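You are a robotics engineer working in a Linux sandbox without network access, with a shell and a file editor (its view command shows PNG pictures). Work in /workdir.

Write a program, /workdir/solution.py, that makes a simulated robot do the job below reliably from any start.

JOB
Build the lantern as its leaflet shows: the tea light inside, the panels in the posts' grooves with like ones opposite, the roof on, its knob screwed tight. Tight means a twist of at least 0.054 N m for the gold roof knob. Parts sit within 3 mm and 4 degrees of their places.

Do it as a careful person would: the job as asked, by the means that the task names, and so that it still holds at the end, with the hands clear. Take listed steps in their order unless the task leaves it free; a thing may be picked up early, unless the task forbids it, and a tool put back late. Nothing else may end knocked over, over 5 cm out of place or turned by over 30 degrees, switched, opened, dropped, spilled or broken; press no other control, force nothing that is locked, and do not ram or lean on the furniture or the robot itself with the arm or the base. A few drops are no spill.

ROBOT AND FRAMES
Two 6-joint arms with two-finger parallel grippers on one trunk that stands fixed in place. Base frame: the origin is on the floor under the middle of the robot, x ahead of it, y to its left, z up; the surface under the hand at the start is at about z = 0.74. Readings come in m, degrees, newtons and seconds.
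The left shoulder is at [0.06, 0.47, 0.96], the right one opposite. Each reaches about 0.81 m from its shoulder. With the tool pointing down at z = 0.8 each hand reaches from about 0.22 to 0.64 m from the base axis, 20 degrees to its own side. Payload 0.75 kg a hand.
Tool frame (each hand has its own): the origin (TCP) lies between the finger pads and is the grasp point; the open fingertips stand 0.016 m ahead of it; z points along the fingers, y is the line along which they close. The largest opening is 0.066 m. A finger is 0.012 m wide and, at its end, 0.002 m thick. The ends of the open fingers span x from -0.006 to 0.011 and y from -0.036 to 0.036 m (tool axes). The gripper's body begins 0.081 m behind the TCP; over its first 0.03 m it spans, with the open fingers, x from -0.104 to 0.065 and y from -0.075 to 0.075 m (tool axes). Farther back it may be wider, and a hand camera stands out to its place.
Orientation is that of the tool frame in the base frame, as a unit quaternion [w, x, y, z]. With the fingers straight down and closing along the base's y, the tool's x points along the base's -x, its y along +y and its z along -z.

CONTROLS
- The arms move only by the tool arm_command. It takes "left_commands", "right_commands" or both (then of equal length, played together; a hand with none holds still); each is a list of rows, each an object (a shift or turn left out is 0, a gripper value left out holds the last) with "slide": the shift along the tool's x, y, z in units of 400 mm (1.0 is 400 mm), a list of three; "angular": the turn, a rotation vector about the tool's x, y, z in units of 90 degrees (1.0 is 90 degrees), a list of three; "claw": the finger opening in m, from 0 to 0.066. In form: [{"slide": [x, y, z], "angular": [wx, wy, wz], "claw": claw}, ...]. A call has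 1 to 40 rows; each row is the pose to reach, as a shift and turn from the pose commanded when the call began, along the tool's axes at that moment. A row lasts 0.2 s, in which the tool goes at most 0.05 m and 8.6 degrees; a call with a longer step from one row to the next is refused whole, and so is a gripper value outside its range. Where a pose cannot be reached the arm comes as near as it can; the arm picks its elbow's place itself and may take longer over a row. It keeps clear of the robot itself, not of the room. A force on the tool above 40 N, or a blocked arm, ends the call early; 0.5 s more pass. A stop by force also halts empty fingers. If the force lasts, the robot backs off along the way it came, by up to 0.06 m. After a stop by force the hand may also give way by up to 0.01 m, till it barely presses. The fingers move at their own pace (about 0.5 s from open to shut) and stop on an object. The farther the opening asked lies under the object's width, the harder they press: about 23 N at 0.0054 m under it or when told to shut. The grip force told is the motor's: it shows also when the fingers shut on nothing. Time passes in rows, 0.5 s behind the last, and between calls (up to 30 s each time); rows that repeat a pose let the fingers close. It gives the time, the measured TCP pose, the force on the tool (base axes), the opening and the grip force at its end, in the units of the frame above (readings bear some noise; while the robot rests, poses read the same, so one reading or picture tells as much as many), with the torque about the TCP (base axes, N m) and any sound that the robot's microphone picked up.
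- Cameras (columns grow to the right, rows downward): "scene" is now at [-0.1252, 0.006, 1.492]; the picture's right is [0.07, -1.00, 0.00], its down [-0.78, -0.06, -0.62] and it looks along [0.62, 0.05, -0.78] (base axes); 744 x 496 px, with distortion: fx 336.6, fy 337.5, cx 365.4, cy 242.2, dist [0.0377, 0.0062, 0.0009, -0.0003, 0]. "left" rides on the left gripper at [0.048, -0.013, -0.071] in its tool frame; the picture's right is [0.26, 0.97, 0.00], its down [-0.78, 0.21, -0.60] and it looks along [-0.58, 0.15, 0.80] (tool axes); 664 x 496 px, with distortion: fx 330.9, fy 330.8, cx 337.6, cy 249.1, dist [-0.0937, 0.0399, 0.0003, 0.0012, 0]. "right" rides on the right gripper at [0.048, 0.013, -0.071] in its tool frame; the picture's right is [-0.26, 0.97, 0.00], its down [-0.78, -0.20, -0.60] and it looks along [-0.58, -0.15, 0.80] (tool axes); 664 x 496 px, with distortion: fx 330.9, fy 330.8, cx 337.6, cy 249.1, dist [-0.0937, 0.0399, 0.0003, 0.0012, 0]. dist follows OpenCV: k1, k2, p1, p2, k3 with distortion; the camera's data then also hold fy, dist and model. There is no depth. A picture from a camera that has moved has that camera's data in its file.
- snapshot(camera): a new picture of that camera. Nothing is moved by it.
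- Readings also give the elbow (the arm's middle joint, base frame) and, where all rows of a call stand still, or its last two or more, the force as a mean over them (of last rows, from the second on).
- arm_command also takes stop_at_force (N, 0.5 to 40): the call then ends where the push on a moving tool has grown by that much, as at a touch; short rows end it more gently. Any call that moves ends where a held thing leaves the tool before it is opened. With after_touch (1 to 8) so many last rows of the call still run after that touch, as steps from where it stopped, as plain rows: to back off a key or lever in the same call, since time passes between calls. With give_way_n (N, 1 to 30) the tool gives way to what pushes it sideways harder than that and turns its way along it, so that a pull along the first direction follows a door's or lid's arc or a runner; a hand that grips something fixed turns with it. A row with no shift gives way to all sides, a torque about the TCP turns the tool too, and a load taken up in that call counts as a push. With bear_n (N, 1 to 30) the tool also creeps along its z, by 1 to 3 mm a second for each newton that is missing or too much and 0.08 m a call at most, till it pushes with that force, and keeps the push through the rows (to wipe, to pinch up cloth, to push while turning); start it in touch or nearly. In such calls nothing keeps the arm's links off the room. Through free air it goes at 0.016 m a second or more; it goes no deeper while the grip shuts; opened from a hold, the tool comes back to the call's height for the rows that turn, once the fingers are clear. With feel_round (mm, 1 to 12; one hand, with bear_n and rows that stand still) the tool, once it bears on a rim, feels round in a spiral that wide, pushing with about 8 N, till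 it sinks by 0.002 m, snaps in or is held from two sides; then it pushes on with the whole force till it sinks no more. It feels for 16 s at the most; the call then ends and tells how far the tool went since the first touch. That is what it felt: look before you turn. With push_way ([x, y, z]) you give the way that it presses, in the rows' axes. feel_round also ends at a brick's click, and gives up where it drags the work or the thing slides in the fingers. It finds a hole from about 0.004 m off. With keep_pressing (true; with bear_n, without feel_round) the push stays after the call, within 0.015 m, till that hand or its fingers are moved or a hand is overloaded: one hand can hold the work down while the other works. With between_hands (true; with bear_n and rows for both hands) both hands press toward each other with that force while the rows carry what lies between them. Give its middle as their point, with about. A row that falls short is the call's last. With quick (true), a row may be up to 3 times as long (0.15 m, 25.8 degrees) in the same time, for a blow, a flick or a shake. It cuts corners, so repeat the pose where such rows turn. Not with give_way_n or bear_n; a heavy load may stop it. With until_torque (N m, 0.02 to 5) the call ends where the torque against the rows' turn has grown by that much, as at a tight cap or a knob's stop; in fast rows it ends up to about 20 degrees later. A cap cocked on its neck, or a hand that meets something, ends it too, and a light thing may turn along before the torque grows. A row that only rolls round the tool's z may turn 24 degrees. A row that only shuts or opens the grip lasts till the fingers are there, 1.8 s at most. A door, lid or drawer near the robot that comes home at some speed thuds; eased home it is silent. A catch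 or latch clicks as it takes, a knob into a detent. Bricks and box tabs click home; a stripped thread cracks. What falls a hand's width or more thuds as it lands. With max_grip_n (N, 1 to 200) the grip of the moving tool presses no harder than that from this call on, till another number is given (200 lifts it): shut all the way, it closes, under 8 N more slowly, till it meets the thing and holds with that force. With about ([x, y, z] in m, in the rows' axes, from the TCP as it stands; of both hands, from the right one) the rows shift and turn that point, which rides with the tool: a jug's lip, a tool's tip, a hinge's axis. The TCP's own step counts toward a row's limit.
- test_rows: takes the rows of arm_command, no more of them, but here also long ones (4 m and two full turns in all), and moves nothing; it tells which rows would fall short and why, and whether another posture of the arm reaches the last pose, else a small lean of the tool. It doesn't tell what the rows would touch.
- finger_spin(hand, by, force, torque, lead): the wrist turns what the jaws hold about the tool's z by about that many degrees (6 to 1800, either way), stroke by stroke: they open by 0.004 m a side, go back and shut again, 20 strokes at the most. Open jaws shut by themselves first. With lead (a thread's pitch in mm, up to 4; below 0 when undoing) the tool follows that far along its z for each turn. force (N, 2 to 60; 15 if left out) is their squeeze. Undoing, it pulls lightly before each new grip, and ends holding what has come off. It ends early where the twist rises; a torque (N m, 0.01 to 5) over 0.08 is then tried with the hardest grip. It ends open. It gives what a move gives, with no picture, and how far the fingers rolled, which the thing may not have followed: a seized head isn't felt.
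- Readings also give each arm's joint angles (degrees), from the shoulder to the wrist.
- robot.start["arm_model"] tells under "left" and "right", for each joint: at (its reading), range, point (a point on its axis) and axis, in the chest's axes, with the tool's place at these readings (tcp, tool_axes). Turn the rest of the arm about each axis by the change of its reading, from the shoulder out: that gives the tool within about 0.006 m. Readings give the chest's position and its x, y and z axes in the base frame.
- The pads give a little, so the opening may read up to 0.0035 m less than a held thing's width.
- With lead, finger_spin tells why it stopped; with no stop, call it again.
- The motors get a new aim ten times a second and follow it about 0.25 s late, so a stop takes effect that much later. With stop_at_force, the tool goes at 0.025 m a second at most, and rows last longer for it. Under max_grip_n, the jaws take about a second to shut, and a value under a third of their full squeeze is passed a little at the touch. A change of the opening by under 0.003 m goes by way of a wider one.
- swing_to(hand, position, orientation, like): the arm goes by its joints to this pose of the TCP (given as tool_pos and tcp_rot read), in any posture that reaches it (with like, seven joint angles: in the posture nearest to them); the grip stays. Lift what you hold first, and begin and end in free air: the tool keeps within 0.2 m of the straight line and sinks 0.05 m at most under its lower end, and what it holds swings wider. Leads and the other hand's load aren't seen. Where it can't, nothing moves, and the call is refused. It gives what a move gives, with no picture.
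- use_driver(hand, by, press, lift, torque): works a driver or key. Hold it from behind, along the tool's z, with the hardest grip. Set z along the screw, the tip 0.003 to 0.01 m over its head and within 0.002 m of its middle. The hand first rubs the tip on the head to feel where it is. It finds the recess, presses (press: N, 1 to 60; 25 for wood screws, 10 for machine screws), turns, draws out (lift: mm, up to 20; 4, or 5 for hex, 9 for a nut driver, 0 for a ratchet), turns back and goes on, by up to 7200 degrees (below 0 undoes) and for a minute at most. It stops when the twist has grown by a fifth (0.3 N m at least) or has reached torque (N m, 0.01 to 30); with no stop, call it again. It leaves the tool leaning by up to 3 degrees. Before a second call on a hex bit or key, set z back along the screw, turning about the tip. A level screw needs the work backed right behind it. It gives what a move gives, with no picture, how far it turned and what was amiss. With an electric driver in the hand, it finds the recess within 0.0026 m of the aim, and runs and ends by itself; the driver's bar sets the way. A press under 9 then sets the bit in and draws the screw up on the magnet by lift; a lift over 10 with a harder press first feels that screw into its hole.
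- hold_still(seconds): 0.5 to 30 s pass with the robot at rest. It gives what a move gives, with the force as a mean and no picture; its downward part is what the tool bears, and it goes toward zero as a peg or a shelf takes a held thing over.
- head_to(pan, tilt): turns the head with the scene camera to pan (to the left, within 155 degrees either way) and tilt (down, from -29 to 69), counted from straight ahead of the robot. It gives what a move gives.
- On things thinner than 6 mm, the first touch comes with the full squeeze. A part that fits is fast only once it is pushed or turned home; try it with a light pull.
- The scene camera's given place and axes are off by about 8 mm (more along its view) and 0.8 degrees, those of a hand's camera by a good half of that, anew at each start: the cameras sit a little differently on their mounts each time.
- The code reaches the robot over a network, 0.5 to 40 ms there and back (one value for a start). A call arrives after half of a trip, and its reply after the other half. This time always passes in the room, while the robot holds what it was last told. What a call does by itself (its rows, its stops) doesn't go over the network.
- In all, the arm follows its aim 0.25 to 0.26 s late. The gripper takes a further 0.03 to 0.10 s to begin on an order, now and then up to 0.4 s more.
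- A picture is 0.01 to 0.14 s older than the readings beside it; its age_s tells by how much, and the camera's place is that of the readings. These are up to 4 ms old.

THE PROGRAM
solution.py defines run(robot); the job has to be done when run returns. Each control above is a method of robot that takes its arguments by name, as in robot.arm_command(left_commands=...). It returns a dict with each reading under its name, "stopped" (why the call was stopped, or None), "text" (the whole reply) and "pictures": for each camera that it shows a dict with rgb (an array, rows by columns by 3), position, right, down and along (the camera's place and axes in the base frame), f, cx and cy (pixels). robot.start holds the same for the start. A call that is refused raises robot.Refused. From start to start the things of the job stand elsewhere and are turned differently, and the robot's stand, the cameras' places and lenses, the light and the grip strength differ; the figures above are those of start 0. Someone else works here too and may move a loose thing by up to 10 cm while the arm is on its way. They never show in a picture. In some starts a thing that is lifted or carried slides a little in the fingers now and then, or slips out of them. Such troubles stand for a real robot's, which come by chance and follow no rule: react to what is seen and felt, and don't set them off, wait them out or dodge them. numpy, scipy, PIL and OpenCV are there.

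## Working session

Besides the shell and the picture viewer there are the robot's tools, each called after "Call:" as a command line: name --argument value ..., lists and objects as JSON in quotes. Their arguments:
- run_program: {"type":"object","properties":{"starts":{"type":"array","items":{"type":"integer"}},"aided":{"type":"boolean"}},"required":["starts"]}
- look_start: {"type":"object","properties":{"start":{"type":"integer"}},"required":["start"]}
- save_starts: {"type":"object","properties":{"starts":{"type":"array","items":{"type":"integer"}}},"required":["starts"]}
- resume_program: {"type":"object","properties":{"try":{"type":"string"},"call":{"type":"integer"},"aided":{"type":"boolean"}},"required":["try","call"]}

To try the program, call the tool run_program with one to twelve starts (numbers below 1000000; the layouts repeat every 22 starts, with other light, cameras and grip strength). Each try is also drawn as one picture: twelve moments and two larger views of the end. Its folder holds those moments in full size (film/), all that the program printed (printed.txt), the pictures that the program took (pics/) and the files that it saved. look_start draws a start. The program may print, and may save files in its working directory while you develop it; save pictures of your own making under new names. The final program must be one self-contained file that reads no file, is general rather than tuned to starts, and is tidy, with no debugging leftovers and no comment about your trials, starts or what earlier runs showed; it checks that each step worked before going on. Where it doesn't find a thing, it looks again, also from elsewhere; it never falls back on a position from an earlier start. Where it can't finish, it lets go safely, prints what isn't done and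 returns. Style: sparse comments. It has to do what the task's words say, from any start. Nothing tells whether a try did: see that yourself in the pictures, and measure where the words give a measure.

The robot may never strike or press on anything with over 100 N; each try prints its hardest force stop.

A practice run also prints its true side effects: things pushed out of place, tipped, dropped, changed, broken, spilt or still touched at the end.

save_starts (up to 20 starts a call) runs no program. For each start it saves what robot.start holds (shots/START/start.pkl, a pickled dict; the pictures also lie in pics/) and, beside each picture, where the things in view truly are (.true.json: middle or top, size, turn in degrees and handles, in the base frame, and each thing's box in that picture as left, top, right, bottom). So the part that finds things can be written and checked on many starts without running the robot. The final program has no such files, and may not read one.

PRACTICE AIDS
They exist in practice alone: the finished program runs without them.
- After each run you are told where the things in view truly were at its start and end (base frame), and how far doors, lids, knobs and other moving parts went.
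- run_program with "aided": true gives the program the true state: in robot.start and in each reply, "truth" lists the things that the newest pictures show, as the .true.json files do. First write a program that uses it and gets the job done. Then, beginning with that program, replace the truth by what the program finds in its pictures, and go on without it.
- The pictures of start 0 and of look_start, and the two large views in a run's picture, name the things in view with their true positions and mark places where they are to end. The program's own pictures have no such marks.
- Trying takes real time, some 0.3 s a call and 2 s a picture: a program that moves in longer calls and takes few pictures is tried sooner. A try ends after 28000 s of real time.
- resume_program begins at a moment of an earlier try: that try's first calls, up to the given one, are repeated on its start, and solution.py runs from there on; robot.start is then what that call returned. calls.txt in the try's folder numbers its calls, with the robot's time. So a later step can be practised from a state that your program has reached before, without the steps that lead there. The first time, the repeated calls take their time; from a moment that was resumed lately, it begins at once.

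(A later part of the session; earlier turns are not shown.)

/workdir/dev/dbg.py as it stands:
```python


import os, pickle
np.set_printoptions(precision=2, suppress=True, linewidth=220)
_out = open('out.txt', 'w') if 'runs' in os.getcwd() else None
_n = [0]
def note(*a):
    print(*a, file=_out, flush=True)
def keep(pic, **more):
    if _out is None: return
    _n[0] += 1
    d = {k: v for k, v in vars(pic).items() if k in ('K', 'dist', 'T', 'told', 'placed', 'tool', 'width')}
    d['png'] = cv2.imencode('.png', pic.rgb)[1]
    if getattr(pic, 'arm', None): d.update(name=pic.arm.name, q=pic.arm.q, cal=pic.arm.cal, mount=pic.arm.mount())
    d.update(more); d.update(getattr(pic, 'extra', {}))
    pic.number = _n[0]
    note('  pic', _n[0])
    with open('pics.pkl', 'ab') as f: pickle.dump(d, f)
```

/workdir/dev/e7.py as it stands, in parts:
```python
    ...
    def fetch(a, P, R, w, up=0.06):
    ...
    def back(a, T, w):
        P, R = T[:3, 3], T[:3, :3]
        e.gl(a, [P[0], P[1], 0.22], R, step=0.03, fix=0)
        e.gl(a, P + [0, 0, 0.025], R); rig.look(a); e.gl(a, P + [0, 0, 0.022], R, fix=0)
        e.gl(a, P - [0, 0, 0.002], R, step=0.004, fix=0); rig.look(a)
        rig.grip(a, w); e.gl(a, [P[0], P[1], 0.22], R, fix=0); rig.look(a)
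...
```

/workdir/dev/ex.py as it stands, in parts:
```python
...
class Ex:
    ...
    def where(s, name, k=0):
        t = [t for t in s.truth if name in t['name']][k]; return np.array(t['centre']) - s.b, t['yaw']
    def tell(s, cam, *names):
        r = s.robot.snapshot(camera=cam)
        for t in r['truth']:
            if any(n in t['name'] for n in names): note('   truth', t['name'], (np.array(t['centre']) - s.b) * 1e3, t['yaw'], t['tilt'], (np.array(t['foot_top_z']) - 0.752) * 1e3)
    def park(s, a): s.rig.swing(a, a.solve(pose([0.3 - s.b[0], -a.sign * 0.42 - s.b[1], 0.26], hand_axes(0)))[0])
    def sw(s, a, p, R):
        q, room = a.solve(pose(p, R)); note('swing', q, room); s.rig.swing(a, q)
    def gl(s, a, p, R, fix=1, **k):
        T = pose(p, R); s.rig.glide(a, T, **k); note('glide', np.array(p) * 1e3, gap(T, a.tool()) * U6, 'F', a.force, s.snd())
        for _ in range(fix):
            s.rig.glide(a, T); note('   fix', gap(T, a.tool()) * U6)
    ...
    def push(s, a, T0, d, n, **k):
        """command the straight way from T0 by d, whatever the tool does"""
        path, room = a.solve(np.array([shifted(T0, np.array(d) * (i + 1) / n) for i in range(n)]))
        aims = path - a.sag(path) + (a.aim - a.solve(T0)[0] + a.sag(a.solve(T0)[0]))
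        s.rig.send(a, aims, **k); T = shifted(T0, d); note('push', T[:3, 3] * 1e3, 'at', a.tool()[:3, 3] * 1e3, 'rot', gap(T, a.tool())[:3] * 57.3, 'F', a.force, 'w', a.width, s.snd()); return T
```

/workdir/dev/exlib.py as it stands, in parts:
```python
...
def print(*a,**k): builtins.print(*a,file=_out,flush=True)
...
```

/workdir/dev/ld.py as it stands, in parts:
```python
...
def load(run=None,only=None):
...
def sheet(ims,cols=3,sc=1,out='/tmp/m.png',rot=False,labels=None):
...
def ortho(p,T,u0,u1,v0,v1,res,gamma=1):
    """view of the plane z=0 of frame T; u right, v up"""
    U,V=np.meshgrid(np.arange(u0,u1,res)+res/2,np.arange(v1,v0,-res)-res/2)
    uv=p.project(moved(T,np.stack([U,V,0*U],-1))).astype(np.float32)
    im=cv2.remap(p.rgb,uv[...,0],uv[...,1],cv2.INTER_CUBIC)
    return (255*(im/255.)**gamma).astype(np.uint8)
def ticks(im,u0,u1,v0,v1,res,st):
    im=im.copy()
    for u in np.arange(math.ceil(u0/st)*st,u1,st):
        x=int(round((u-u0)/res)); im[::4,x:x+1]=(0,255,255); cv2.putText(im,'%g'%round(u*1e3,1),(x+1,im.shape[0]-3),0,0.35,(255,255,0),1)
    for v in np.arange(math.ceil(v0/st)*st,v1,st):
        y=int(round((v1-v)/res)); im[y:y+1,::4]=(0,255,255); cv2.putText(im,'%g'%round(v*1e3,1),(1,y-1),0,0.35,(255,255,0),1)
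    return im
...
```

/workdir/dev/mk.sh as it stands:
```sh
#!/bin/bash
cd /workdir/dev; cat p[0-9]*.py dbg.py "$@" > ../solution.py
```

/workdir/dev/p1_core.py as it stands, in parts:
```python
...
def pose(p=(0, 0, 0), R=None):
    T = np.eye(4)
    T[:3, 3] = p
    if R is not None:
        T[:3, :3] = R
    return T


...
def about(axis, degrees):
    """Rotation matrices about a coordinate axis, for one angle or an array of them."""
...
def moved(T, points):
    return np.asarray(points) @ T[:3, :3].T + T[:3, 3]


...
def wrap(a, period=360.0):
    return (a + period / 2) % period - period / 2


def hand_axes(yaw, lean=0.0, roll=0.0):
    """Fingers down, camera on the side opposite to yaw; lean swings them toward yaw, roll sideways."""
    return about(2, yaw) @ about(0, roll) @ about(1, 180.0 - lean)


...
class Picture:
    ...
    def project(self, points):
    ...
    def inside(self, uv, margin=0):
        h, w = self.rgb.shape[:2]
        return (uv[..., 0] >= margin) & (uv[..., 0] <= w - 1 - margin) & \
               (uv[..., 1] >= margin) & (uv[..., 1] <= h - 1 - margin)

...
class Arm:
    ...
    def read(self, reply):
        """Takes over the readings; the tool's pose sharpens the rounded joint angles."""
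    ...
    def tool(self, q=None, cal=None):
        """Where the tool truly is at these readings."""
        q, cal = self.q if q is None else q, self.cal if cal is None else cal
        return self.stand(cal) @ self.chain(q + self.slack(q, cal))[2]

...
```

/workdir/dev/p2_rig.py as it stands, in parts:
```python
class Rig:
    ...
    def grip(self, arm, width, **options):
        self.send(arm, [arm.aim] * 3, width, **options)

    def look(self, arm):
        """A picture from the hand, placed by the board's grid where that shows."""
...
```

View /tmp/m.png

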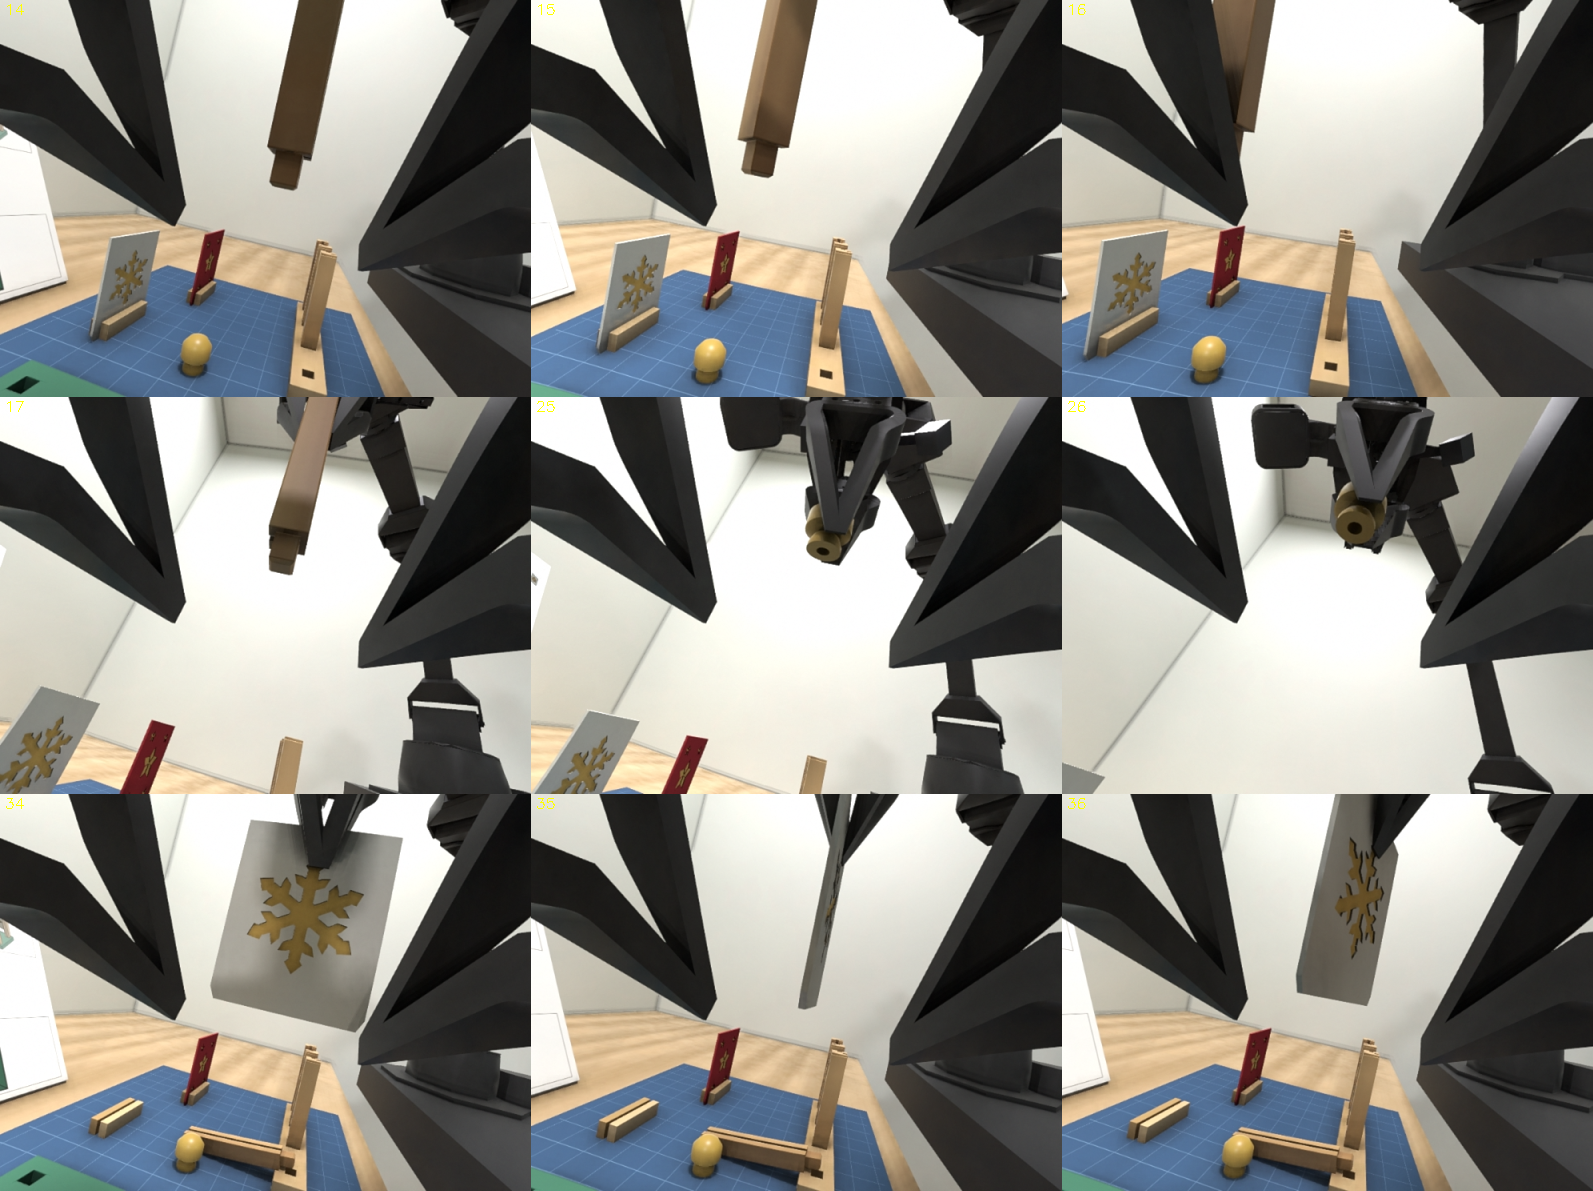

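```bash
cd /workdir/dev; cat > t.py <<'EOF'
exec(open('ld.py').read().split("if __name__")[0])
P=load('011')
def crop(i,x,y,r=40):
    im=P[i].rgb[::-1,::-1]; x=int(x/0.8);y=int(y/0.8); return (255*(im[y-r:y+r,x-r:x+r]/255.)**0.7).astype(np.uint8)
ims=[crop(14,288,165),crop(15,760-531,155),crop(17,285,548-397),crop(25,825-531,538-397),crop(26,1358-1062,518-397),crop(34,355,1015-794),crop(35,808-531,995-794),crop(14,197,352)]
sheet(ims,4,5)
EOF
python3 t.py
```

```text
(no output)
```

View /tmp/m.png

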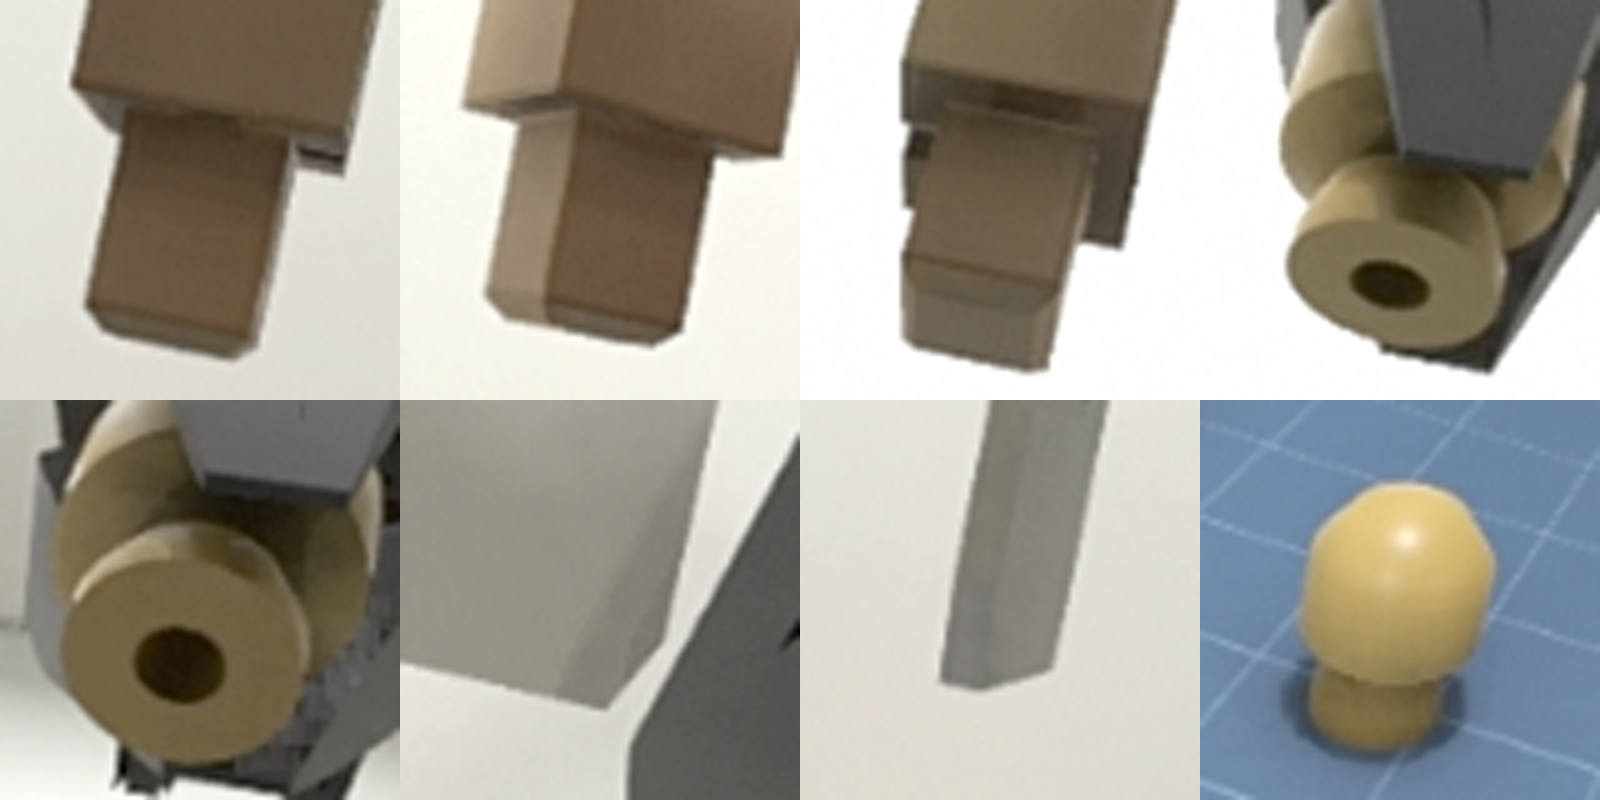

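```bash
cd /workdir/dev; python3 - <<'EOF'
s=open('e7.py').read()
head=s[:s.index("    # post")]
open('e8.py','w').write(head+'''
    e.sw(Rr, [-0.06, -0.12, 0.2], hand_axes(0))
    e.sw(L, [-0.06, 0.16, 0.25], hand_axes(-90, 62))
    def scan():
        p = rig.look(L); keep(p, other=Rr.tool(), w=Rr.width, oq=Rr.q)
    for w in (0.066, 0.003):
        rig.grip(Rr, w)
        for yaw in ((-60, -30, 0, 30, 60, 90, 120, 150, 180) if w > 0.01 else (180, 90, 45, 0)):
            e.sw(Rr, [-0.06, -0.12, 0.2], hand_axes(yaw)); scan()
    rig.grip(Rr, 0.066)
    e.sw(Rr, [-0.06, -0.07, 0.26], hand_axes(90, 80)); scan()
    e.sw(Rr, [-0.06, -0.07, 0.26], hand_axes(90, 45)); scan()
    e.park(Rr)
    P, yaw = e.where('roof'); P[2] = 0.05; R = hand_axes(wrap(yaw + 45, 90) - 45)
    T = fetch(L, P, R, 0.06, 0.08)
    e.gl(L, M + [0, 0.08, 0.24], hand_axes(-90, 20), fix=0, step=0.03); rig.look(L)
    e.sw(Rr, M + [0, -0.15, 0.14], hand_axes(90, 80))
    e.gl(Rr, M + [0, -0.06, 0.13], hand_axes(90, 85), fix=0); rig.look(Rr)
    e.gl(L, M + [0, 0.06, 0.22], hand_axes(-90, 55), fix=0, step=0.03); rig.look(Rr)
    e.gl(L, M + [0, 0.06, 0.2], hand_axes(-90, 75), fix=0, step=0.03); rig.look(Rr)
    e.gl(Rr, M + [0, -0.15, 0.2], hand_axes(90, 80), fix=0)
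    back(L, T, 0.06)
    e.park(L)
    # board
    R = hand_axes(0); P = np.array([-0.06, -0.17, 0.022])
    e.sw(Rr, P + [0, 0, 0.2], R); rig.grip(Rr, 0)
    e.gl(Rr, P + [0.01, 0, 0.12], R, fix=0)
    e.gl(Rr, P + [0.01, 0, 0], R); T = pose(P, R)
    for k in range(4): T = e.push(Rr, T, [-0.01, 0, 0], 3); e.tell('right', 'board')
    e.gl(Rr, P + [0.01, 0, 0.01], R); e.gl(Rr, P + [0.01, 0, 0.2], R, fix=0)
''')
EOF
./mk.sh ex.py e8.py
```

```text
(no output)
```

Call:
run_program --starts '[19]' --aided true

```text
start 19: the program ran to its end; ended at 127 s after 107 calls; force stops 0; side effects: none; picture: runs/012_start19/film.png
truly, at the start (base frame, m): battery tea light middle [0.328, 0.004, 0.771], turned -46.0 degrees; grooved corner post middle [0.31, -0.225, 0.809], turned 0.0 degrees; grooved corner post middle [0.31, -0.275, 0.809], turned 0.0 degrees; grooved corner post middle [0.31, -0.325, 0.809], turned 90.0 degrees; grooved corner post middle [0.31, -0.375, 0.809], turned -90.0 degrees; white snowflake panel middle [0.499, 0.07, 0.8], turned -90.0 degrees; red star panel middle [0.459, -0.35, 0.8], turned -90.0 degrees; white snowflake panel middle [0.499, -0.23, 0.8], turned -90.0 degrees; red star panel middle [0.459, 0.19, 0.8], turned -90.0 degrees; lantern roof middle [0.375, 0.13, 0.781], turned 162.0 degrees; gold roof knob middle [0.407, -0.205, 0.767], turned 93.0 degrees; lantern base middle [0.44, -0.08, 0.761], turned -90.0 degrees; blue project board middle [0.4, -0.08, 0.754], turned -90.0 degrees; address label middle [0.526, 0.36, 0.815], turned -90.0 degrees; lantern leaflet middle [0.726, -0.081, 0.873], turned -90.0 degrees; label feeder middle [0.566, 0.36, 0.777], turned -90.0 degrees
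truly, at the end (base frame, m): battery tea light middle [0.32, 0.004, 0.771], turned -47.0 degrees; grooved corner post middle [0.296, -0.224, 0.809], turned -2.0 degrees; grooved corner post middle [0.294, -0.274, 0.809], turned -1.0 degrees; grooved corner post middle [0.293, -0.324, 0.809], turned 89.0 degrees; grooved corner post middle [0.292, -0.374, 0.809], turned -91.0 degrees; white snowflake panel middle [0.492, 0.065, 0.8], turned -92.0 degrees; red star panel middle [0.441, -0.353, 0.8], turned -91.0 degrees; white snowflake panel middle [0.484, -0.234, 0.8], turned -91.0 degrees; red star panel middle [0.455, 0.186, 0.8], turned -92.0 degrees; lantern roof middle [0.37, 0.127, 0.781], turned 160.0 degrees; gold roof knob middle [0.393, -0.207, 0.767], turned 92.0 degrees; red mailer right inner wall middle [0.36, 0.422, 0.741], turned to 0.0 degrees (shut 90.0, open 0.0); red mailer right wall top middle [0.36, 0.454, 0.741], turned to 0.0 degrees (shut 90.0, open 0.0); red mailer right front ear middle [0.275, 0.495, 0.741], turned to -0.0 degrees (shut 90.0, open 0.0); blue project board middle [0.39, -0.082, 0.754], turned -92.0 degrees; lantern base middle [0.43, -0.083, 0.761], turned -92.0 degrees
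truly, parts that move: red mailer right inner wall turns from 90 (shut) to 0 (open) degrees: 0 at the start, 0 to 0 on the way, 0 at the end; red mailer right wall top turns from 90 (shut) to 0 (open) degrees: 0 at the start, 0 to 0 on the way, 0 at the end; red mailer right front ear turns from 90 (shut) to 0 (open) degrees: -0 at the start, -0 to -0 on the way, -0 at the end; red mailer right outer wall turns from 90 (shut) to 0 (open) degrees: -0 at the start, -0 to -0 on the way, -0 at the end
```

```bash
cd /workdir/runs; tail -n +33 $(ls -td */ | head -1)out.txt | grep -v "fix\|^look" | tr '\n' ' ' | sed 's/glide/\nglide/g; s/push/\npush/g' | cut -c1-190 | tail -22
```

```text
glide [-25. 210. 130.] [-0.18 -0.31  0.19  0.47  0.25  2.25] F [ 1.2 -1.7  3.1] []   pic 41 
glide [-25. 210.  50.] [-0.1   0.28  0.25 -0.62  0.3  -0.4 ] F [ 1.1 -2.4  2.6] []   pic 42 width 0.0291 32.7   pic 43 
glide [-25. 210.  90.] [ 0.18  0.2  -0.16 -1.3   1.77 -2.78] F [-1.3  0.4 -6. ] [] 
glide [-25. 210. 220.] [-0.11  0.09  0.05 -1.07 -0.41 -1.54] F [ 0.2  0.9 -5. ] [] 
glide [-60.  80. 240.] [ 0.17 -0.02 -0.03  0.06  0.91 -2.22] F [-6.1  8.2 -3.7] []   pic 44 swing [   8.19   24.1   135.42   95.72   77.41 -154.07] 16.926311977793233 
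glide [-60. -60. 130.] [-0.31 -0.07 -0.6   2.52 -2.41  0.83] F [-4.  -7.7  6.8] []   pic 45 
glide [-60.  60. 220.] [ 0.72 -0.31 -0.35  0.12  0.4  -2.77] F [ 2.1 -1.4  3. ] []   pic 46 
glide [-60.  60. 200.] [ 0.39 -0.48 -0.07  1.16  1.72  0.29] F [ 0.2 -1.8  2.4] []   pic 47 
glide [ -60. -150.  200.] [ 0.13  0.28 -0.26 -0.    0.8  -1.86] F [ 4.9  1.  -4.6] [] 
glide [-25.13 208.7  220.  ] [ 0.07  0.04 -0.04 -0.77  0.23 -1.48] F [-5.9  6.5 -3.8] [] 
glide [-25.13 208.7   73.92] [ 0.15 -0.09  0.6   0.95  1.29  1.2 ] F [ 0.9 -0.9  1.3] []   pic 48 
glide [-25.13 208.7   70.92] [ 0.39  0.16 -0.07 -1.3   0.6  -0.68] F [0.8 0.4 2. ] [] 
glide [-25.13 208.7   46.92] [-0.04 -0.04 -0.1  -0.05 -0.44  2.41] F [ 0.3 -1.7  5.9] []   pic 49 
glide [-25.13 208.7  220.  ] [ 0.34  0.29 -0.04 -1.56  0.32 -1.44] F [-0.3  0.5 -5. ] []   pic 50 swing [ 37.61   1.48 104.59   1.44  73.73  42.29] 47.27471729811968 
glide [ -50. -170.  142.] [-0.05  0.15  0.14 -0.23 -0.25  0.12] F [0.4 0.5 3.2] [] 
glide [ -50. -170.   22.] [-0.19  0.13 -0.05 -0.43 -0.12 -0.21] F [ 0.2 -0.4  3.7] [] 
push [ -70. -170.   22.] at [ -58.47 -171.97   21.37] rot [ 0.16  0.2  -0.07] F [ 7.1  3.6 -2.8] w 0.0 []    truth blue project board [0. 0. 2.] -90.0 0 [-12.  16.] 
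push [ -80. -170.   22.] at [ -62.8  -172.06   23.21] rot [ 0.51 -0.61 -0.47] F [15.2  3.8 -5.4] w 0.0 []    truth blue project board [-1.  0.  2.] -90.0 0 [-12.  16.] 
push [ -90. -170.   22.] at [ -70.62 -171.96   25.69] rot [ 0.83 -1.07 -0.72] F [16.6  3.3 -3. ] w 0.0 []    truth blue project board [-5. -1.  2.] -91.0 0 [-12.  16.] 
push [-100. -170.   22.] at [ -78.72 -171.43   27.85] rot [ 1.05 -1.42 -0.72] F [18.4  1.8 -1.4] w 0.0 []    truth blue project board [-10.  -2.   2.] -91.0 0 [-12.  16.] 
glide [ -50. -170.   32.] [ 0.31  0.03 -0.07 -0.95  0.04  0.3 ] F [-4.5 -2.8  1.9] [] 
glide [ -50. -170.  222.] [-0.57 -0.13 -0.11 -0.17  0.86  0.05] F [ 1.3 -0.2 -3.6] [] 
```

```bash
cd /workdir/dev; python3 ld.py 012 3 0.8 45 46 47 15 21 27 29 37 39
```

```text
(no output)
```

View /tmp/m.png

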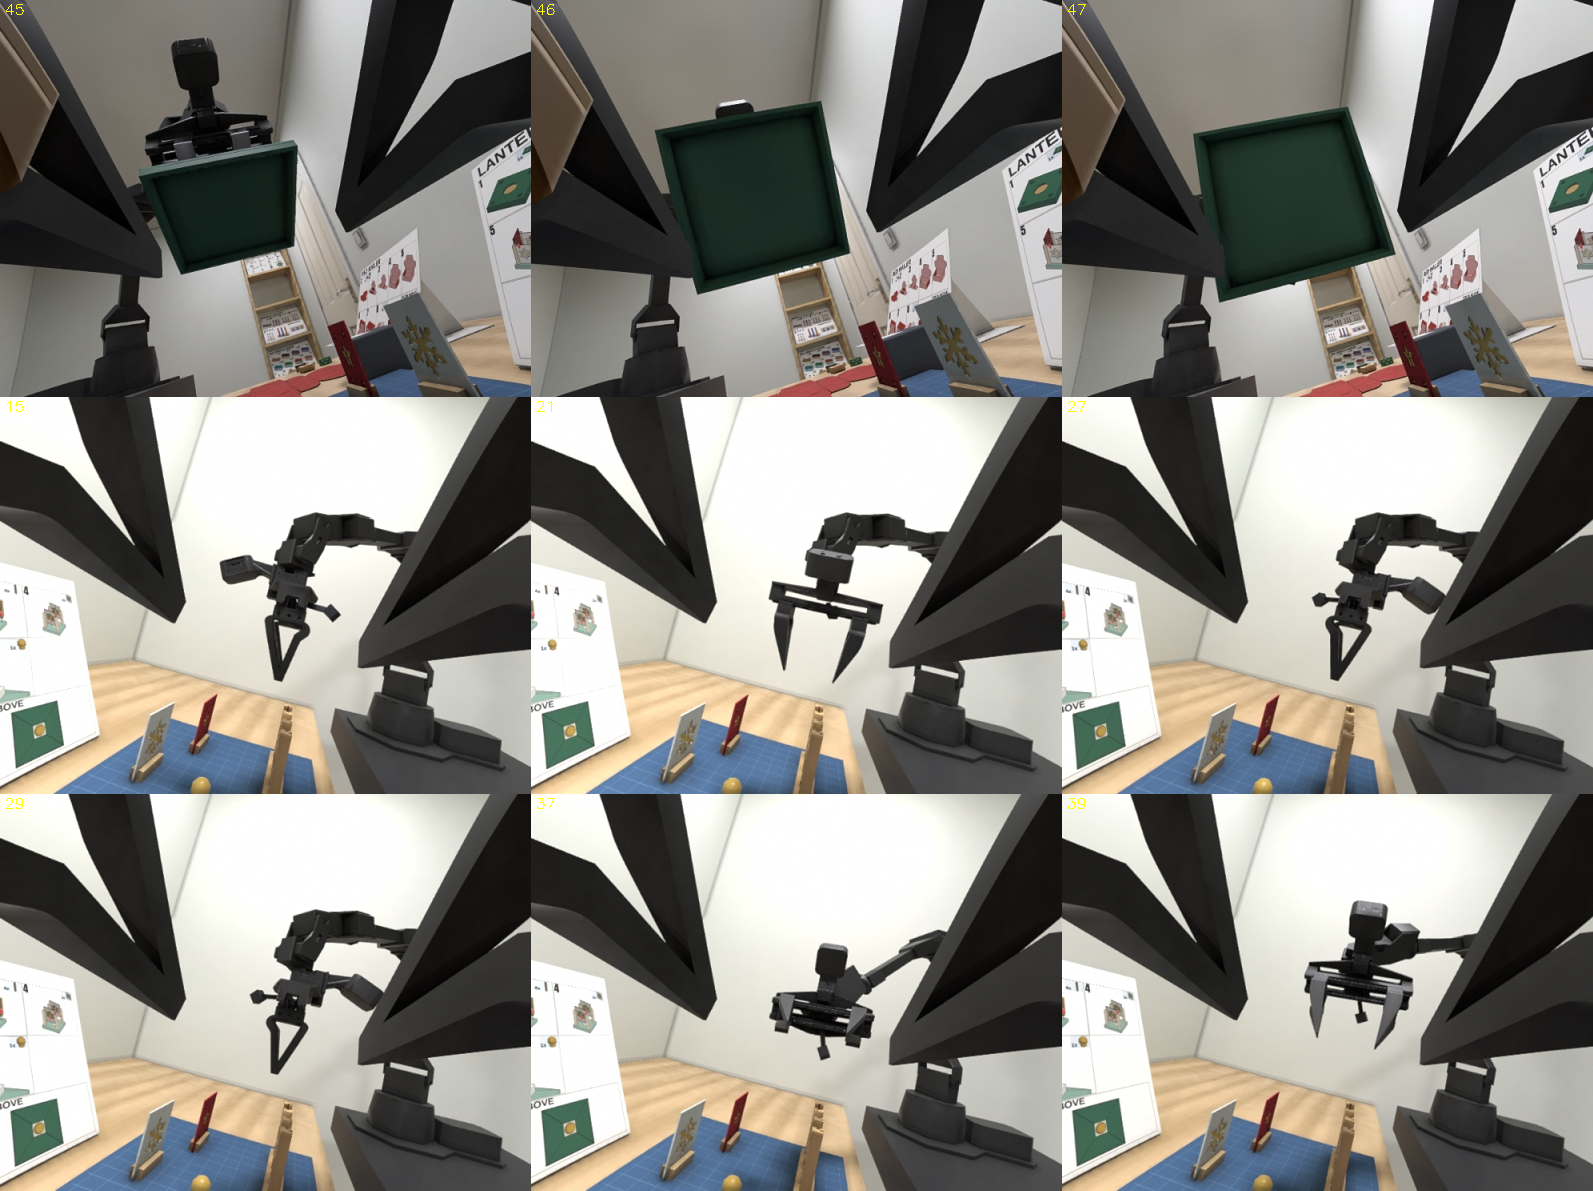

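```bash
cd /workdir/dev; cat > t.py <<'EOF'
exec(open('ld.py').read().split("if __name__")[0])
P=load('012')
S=[p for p in P.values() if hasattr(p,'other') and p.w>0.06]
r=0.002
xs=np.arange(-0.14,0.1,r);ys=np.arange(-0.1,0.1,r);zs=np.arange(-0.25,0.03,r)
X=np.stack(np.meshgrid(xs,ys,zs,indexing='ij'),-1); occ=np.ones(X.shape[:3],bool)
for p in S:
    dark=cv2.dilate((p.rgb.mean(2)<150).astype(np.uint8),np.ones((3,3)))>0
    uv=p.project(moved(p.other,X)); ins=p.inside(uv); u=np.clip(uv[...,0].round().astype(int),0,663);v=np.clip(uv[...,1].round().astype(int),0,495)
    occ&=dark[v,u]|~ins
for k in range(len(zs)-1,-1,-4):
    o=occ[:,:,k]
    if o.any():
        i,j=np.nonzero(o); w=np.abs(ys[j])>0.032
        print('z %4.0f x %4.0f..%4.0f y %4.0f..%4.0f'%(zs[k]*1e3,xs[i].min()*1e3,xs[i].max()*1e3,ys[j].min()*1e3,ys[j].max()*1e3),' outer x',(xs[i][w].min()*1e3,xs[i][w].max()*1e3) if w.any() else '')
a=cv2.resize(255*occ.any(1).T.astype(np.uint8),None,fx=5,fy=5,interpolation=0);b=cv2.resize(255*occ.any(0).T.astype(np.uint8),None,fx=5,fy=5,interpolation=0)
a=ticks(np.dstack([a//2]*3),-0.14,0.1,-0.03,0.25,r/5,0.02);b=ticks(np.dstack([b//2]*3),-0.1,0.1,-0.03,0.25,r/5,0.02)
im=P[47].rgb[::-1,::-1][110:390,150:430]; im=cv2.resize((255*np.clip(im/110.,0,1)**0.8).astype(np.uint8),(700,700),interpolation=cv2.INTER_CUBIC)
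sheet([np.hstack([a[:700],b[:700],im])],1)
EOF
python3 t.py
```

```text
z   12 x   -4..  10 y  -38..  38  outer x (np.float64(-3.9999999999998925), np.float64(10.00000000000012))
z    4 x   -6..  12 y  -42..  42  outer x (np.float64(-5.999999999999894), np.float64(12.00000000000012))
z   -4 x  -10..  14 y  -46..  46  outer x (np.float64(-9.999999999999897), np.float64(14.000000000000124))
z  -12 x  -12..  16 y  -50..  50  outer x (np.float64(-11.9999999999999), np.float64(16.000000000000124))
z  -20 x  -16..  18 y  -54..  54  outer x (np.float64(-15.999999999999904), np.float64(18.000000000000128))
z  -28 x  -20..  18 y  -56..  56  outer x (np.float64(-19.999999999999908), np.float64(18.000000000000128))
z  -36 x  -22..  20 y  -58..  58  outer x (np.float64(-21.999999999999908), np.float64(20.000000000000128))
z  -44 x  -26..  28 y  -60..  60  outer x (np.float64(-25.99999999999991), np.float64(28.000000000000135))
z  -52 x  -28..  30 y  -60..  60  outer x (np.float64(-27.999999999999915), np.float64(30.00000000000014))
z  -60 x  -24..  26 y  -64..  64  outer x (np.float64(-23.99999999999991), np.float64(26.000000000000135))
z  -68 x  -20..  20 y  -64..  64  outer x (np.float64(-19.999999999999908), np.float64(20.000000000000128))
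z  -76 x  -22..  60 y  -76..  76  outer x (np.float64(-21.999999999999908), np.float64(30.00000000000014))
z  -84 x  -36..  64 y  -76..  76  outer x (np.float64(-25.99999999999991), np.float64(30.00000000000014))
z  -92 x  -40..  56 y  -78..  78  outer x (np.float64(-33.99999999999992), np.float64(30.00000000000014))
z -100 x -108..  32 y  -74..  74  outer x (np.float64(-29.999999999999915), np.float64(26.000000000000135))
z -108 x -114..  24 y  -24..  36  outer x (np.float64(12.00000000000012), np.float64(18.000000000000128))
z -116 x -114..  12 y  -28..  26  outer x 
z -124 x -106..  12 y  -32..  28  outer x 
z -132 x  -88..  20 y  -30..  26  outer x 
z -140 x  -34..  18 y  -34..  28  outer x (np.float64(-17.999999999999904), np.float64(-11.9999999999999))
z -148 x  -22..  20 y  -34..  26  outer x (np.float64(-19.999999999999908), np.float64(-19.999999999999908))
z -156 x  -24..  22 y  -34..  28  outer x (np.float64(-19.999999999999908), np.float64(-19.999999999999908))
z -164 x  -26..  26 y  -34..  26  outer x (np.float64(-15.999999999999904), np.float64(-11.9999999999999))
z -172 x  -30..  28 y  -34..  28  outer x (np.float64(-5.999999999999894), np.float64(-5.999999999999894))
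z -180 x  -30..  32 y  -30..  34  outer x (np.float64(1.1102230246251565e-13), np.float64(4.000000000000115))
z -188 x  -28..  34 y  -30..  38  outer x (np.float64(4.000000000000115), np.float64(26.000000000000135))
z -196 x  -28..  34 y  -28..  36  outer x (np.float64(8.000000000000117), np.float64(32.00000000000014))
z -204 x  -24..  30 y  -26..  28  outer x 
z -212 x  -18..  28 y  -18..  18  outer x 
z -220 x   -8..  14 y   -8..   6  outer x 
```

View /tmp/m.png

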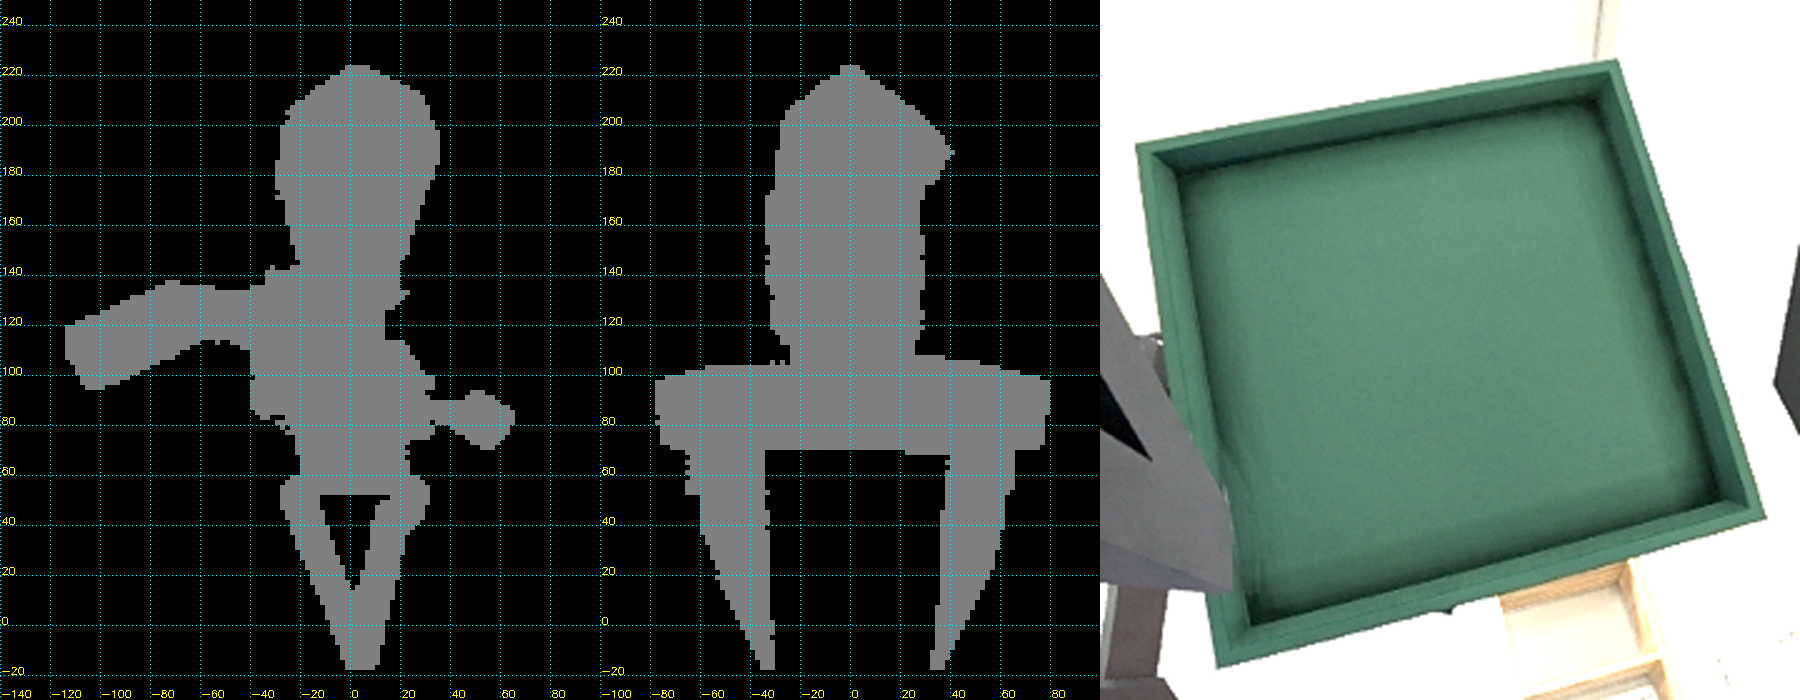

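```bash
cd /workdir/dev; cat > sh.py <<'EOF'
exec(open('ld.py').read().split("if __name__")[0])
import json
def start(i): return pickle.load(open(f'/workdir/shots/{i}/start.pkl','rb'))
def truths(i):
    o=[]
    for f in sorted(glob.glob(f'/workdir/shots/{i}/pics/*.true.json')):
        d=json.load(open(f)); d=d if isinstance(d,list) else d['things']
        for t in d:
            if not any(t['name']==u['name'] and t['centre']==u['centre'] for u in o): o.append(t)
    return o
def board(i):
    for t in truths(i):
        if t['name']=='white snowflake panel':
            pass
    ps=[t['centre'] for t in truths(i) if 'post' in t['name'] and t['yaw']==90]
    return np.array([ps[0][0]+0.09,ps[0][1]+0.245,0.752])
EOF
cat > t.py <<'EOF'
exec(open('sh.py').read())
ims=[];lab=[]
for i in range(22):
    s=start(i); p=Picture(s['pictures']['scene']); b=board(i)
    a=(-0.7,0.75,0.0,0.95,0.0036)
    im=ortho(p,pose([0,0,0.745],about(2,-90)),*a)
    ims.append(ticks(im,*a,0.1) if 0 else im); lab.append(f'{i} {b[0]+.04:.2f} {b[1]:.2f}')
    for x in (0.1,0.2,0.3,0.4): ims[-1][int((0.95-x)/0.0036),::6]=(0,255,255)
sheet(ims,4,1,labels=lab)
EOF
python3 t.py
```

```text
(no output)
```

View /tmp/m.png

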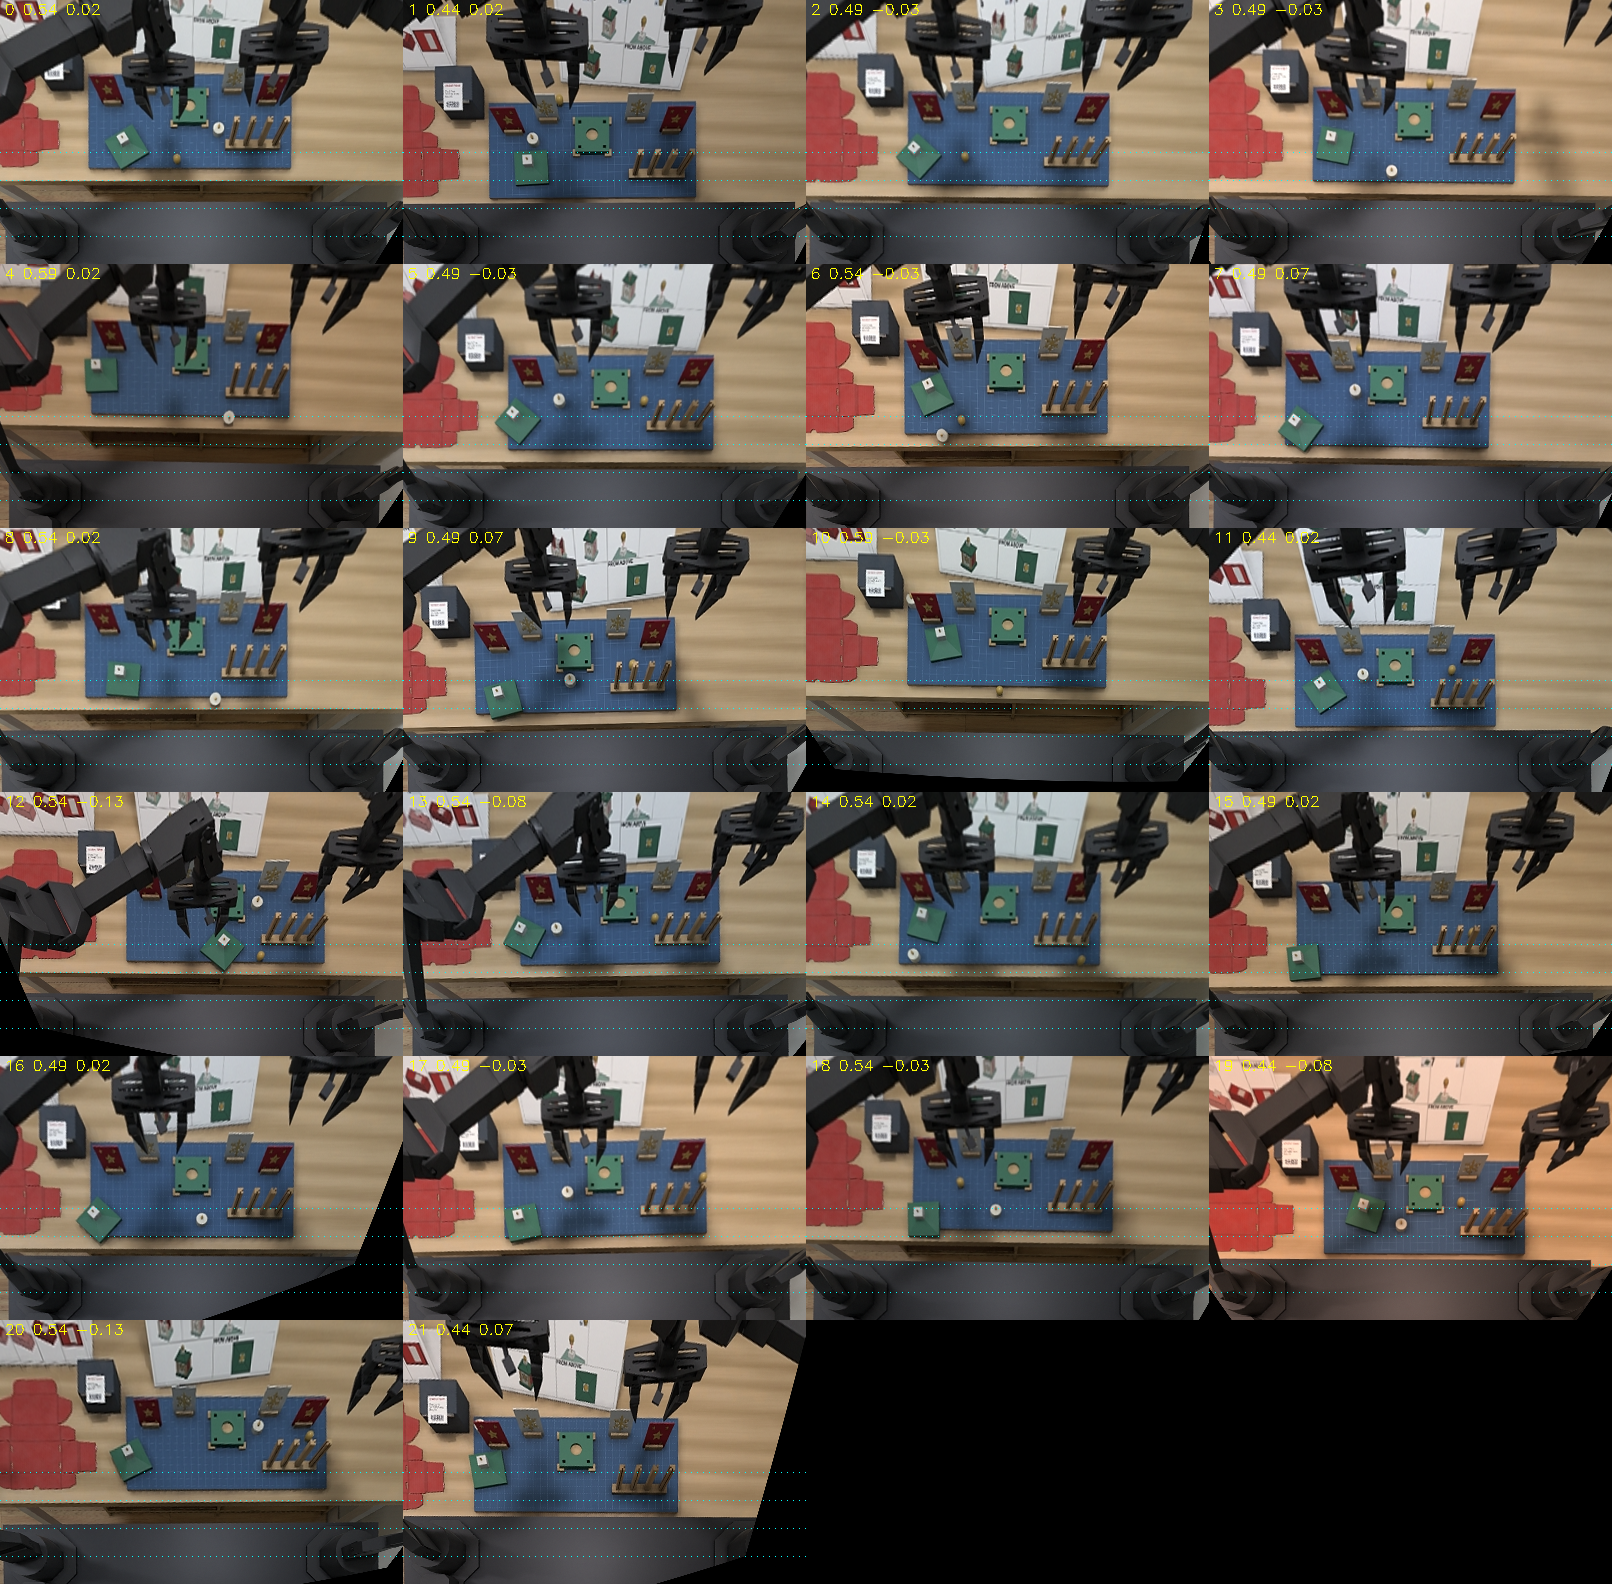

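```bash
cd /workdir/runs; for d in 010* 011* 012*; do echo $d; stat -c '%w | %y %n' $d/out.txt $d/film.png; ls $d/pics | wc -l; done; cd ../dev; cat > t.py <<'EOF'
exec(open('ld.py').read().split("if __name__")[0])
P=load('010'); Q=load('011')
ims=[]
a=(-0.04,0.04,-0.08,0.0,0.0002)
for i in (1,6,15):
    ims.append(ticks(ortho(P[i],pose([0,0,0.008]),*a,0.7),*a,0.01))
a=(0.0,0.08,-0.04,0.04,0.0002)
ims.append(ticks(ortho(P[18],pose([0,0,0.018]),*a,0.7),*a,0.01))
a=(-0.13,-0.05,-0.19,-0.11,0.0002)
for i in (11,):
    ims.append(ticks(ortho(P[i],pose([0,0,0.013]),*a,0.7),*a,0.01))
ims.append(ticks(ortho(Q[20],pose([0,0,0.013]),*a,0.7),*a,0.01))
a=(0.06,0.14,-0.19,-0.11,0.0002)
for i in (39,35):
    ims.append(ticks(ortho(Q[i],pose([0,0,0.016]),*a,0.7),*a,0.01))
sheet(ims,4,1)
EOF
python3 t.py
```

```text
010_start19
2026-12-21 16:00:18.611859086 +0000 | 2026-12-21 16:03:09.599866253 +0000 010_start19/out.txt
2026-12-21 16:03:25.491866919 +0000 | 1970-01-01 00:00:00.000000000 +0000 010_start19/film.png
66
011_start19
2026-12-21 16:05:53.307873114 +0000 | 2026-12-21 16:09:57.611883353 +0000 011_start19/out.txt
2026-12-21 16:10:17.367884181 +0000 | 1970-01-01 00:00:00.000000000 +0000 011_start19/film.png
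90
012_start19
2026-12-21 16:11:41.103887691 +0000 | 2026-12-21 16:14:53.359895749 +0000 012_start19/out.txt
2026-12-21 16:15:08.295896375 +0000 | 1970-01-01 00:00:00.000000000 +0000 012_start19/film.png
84
```

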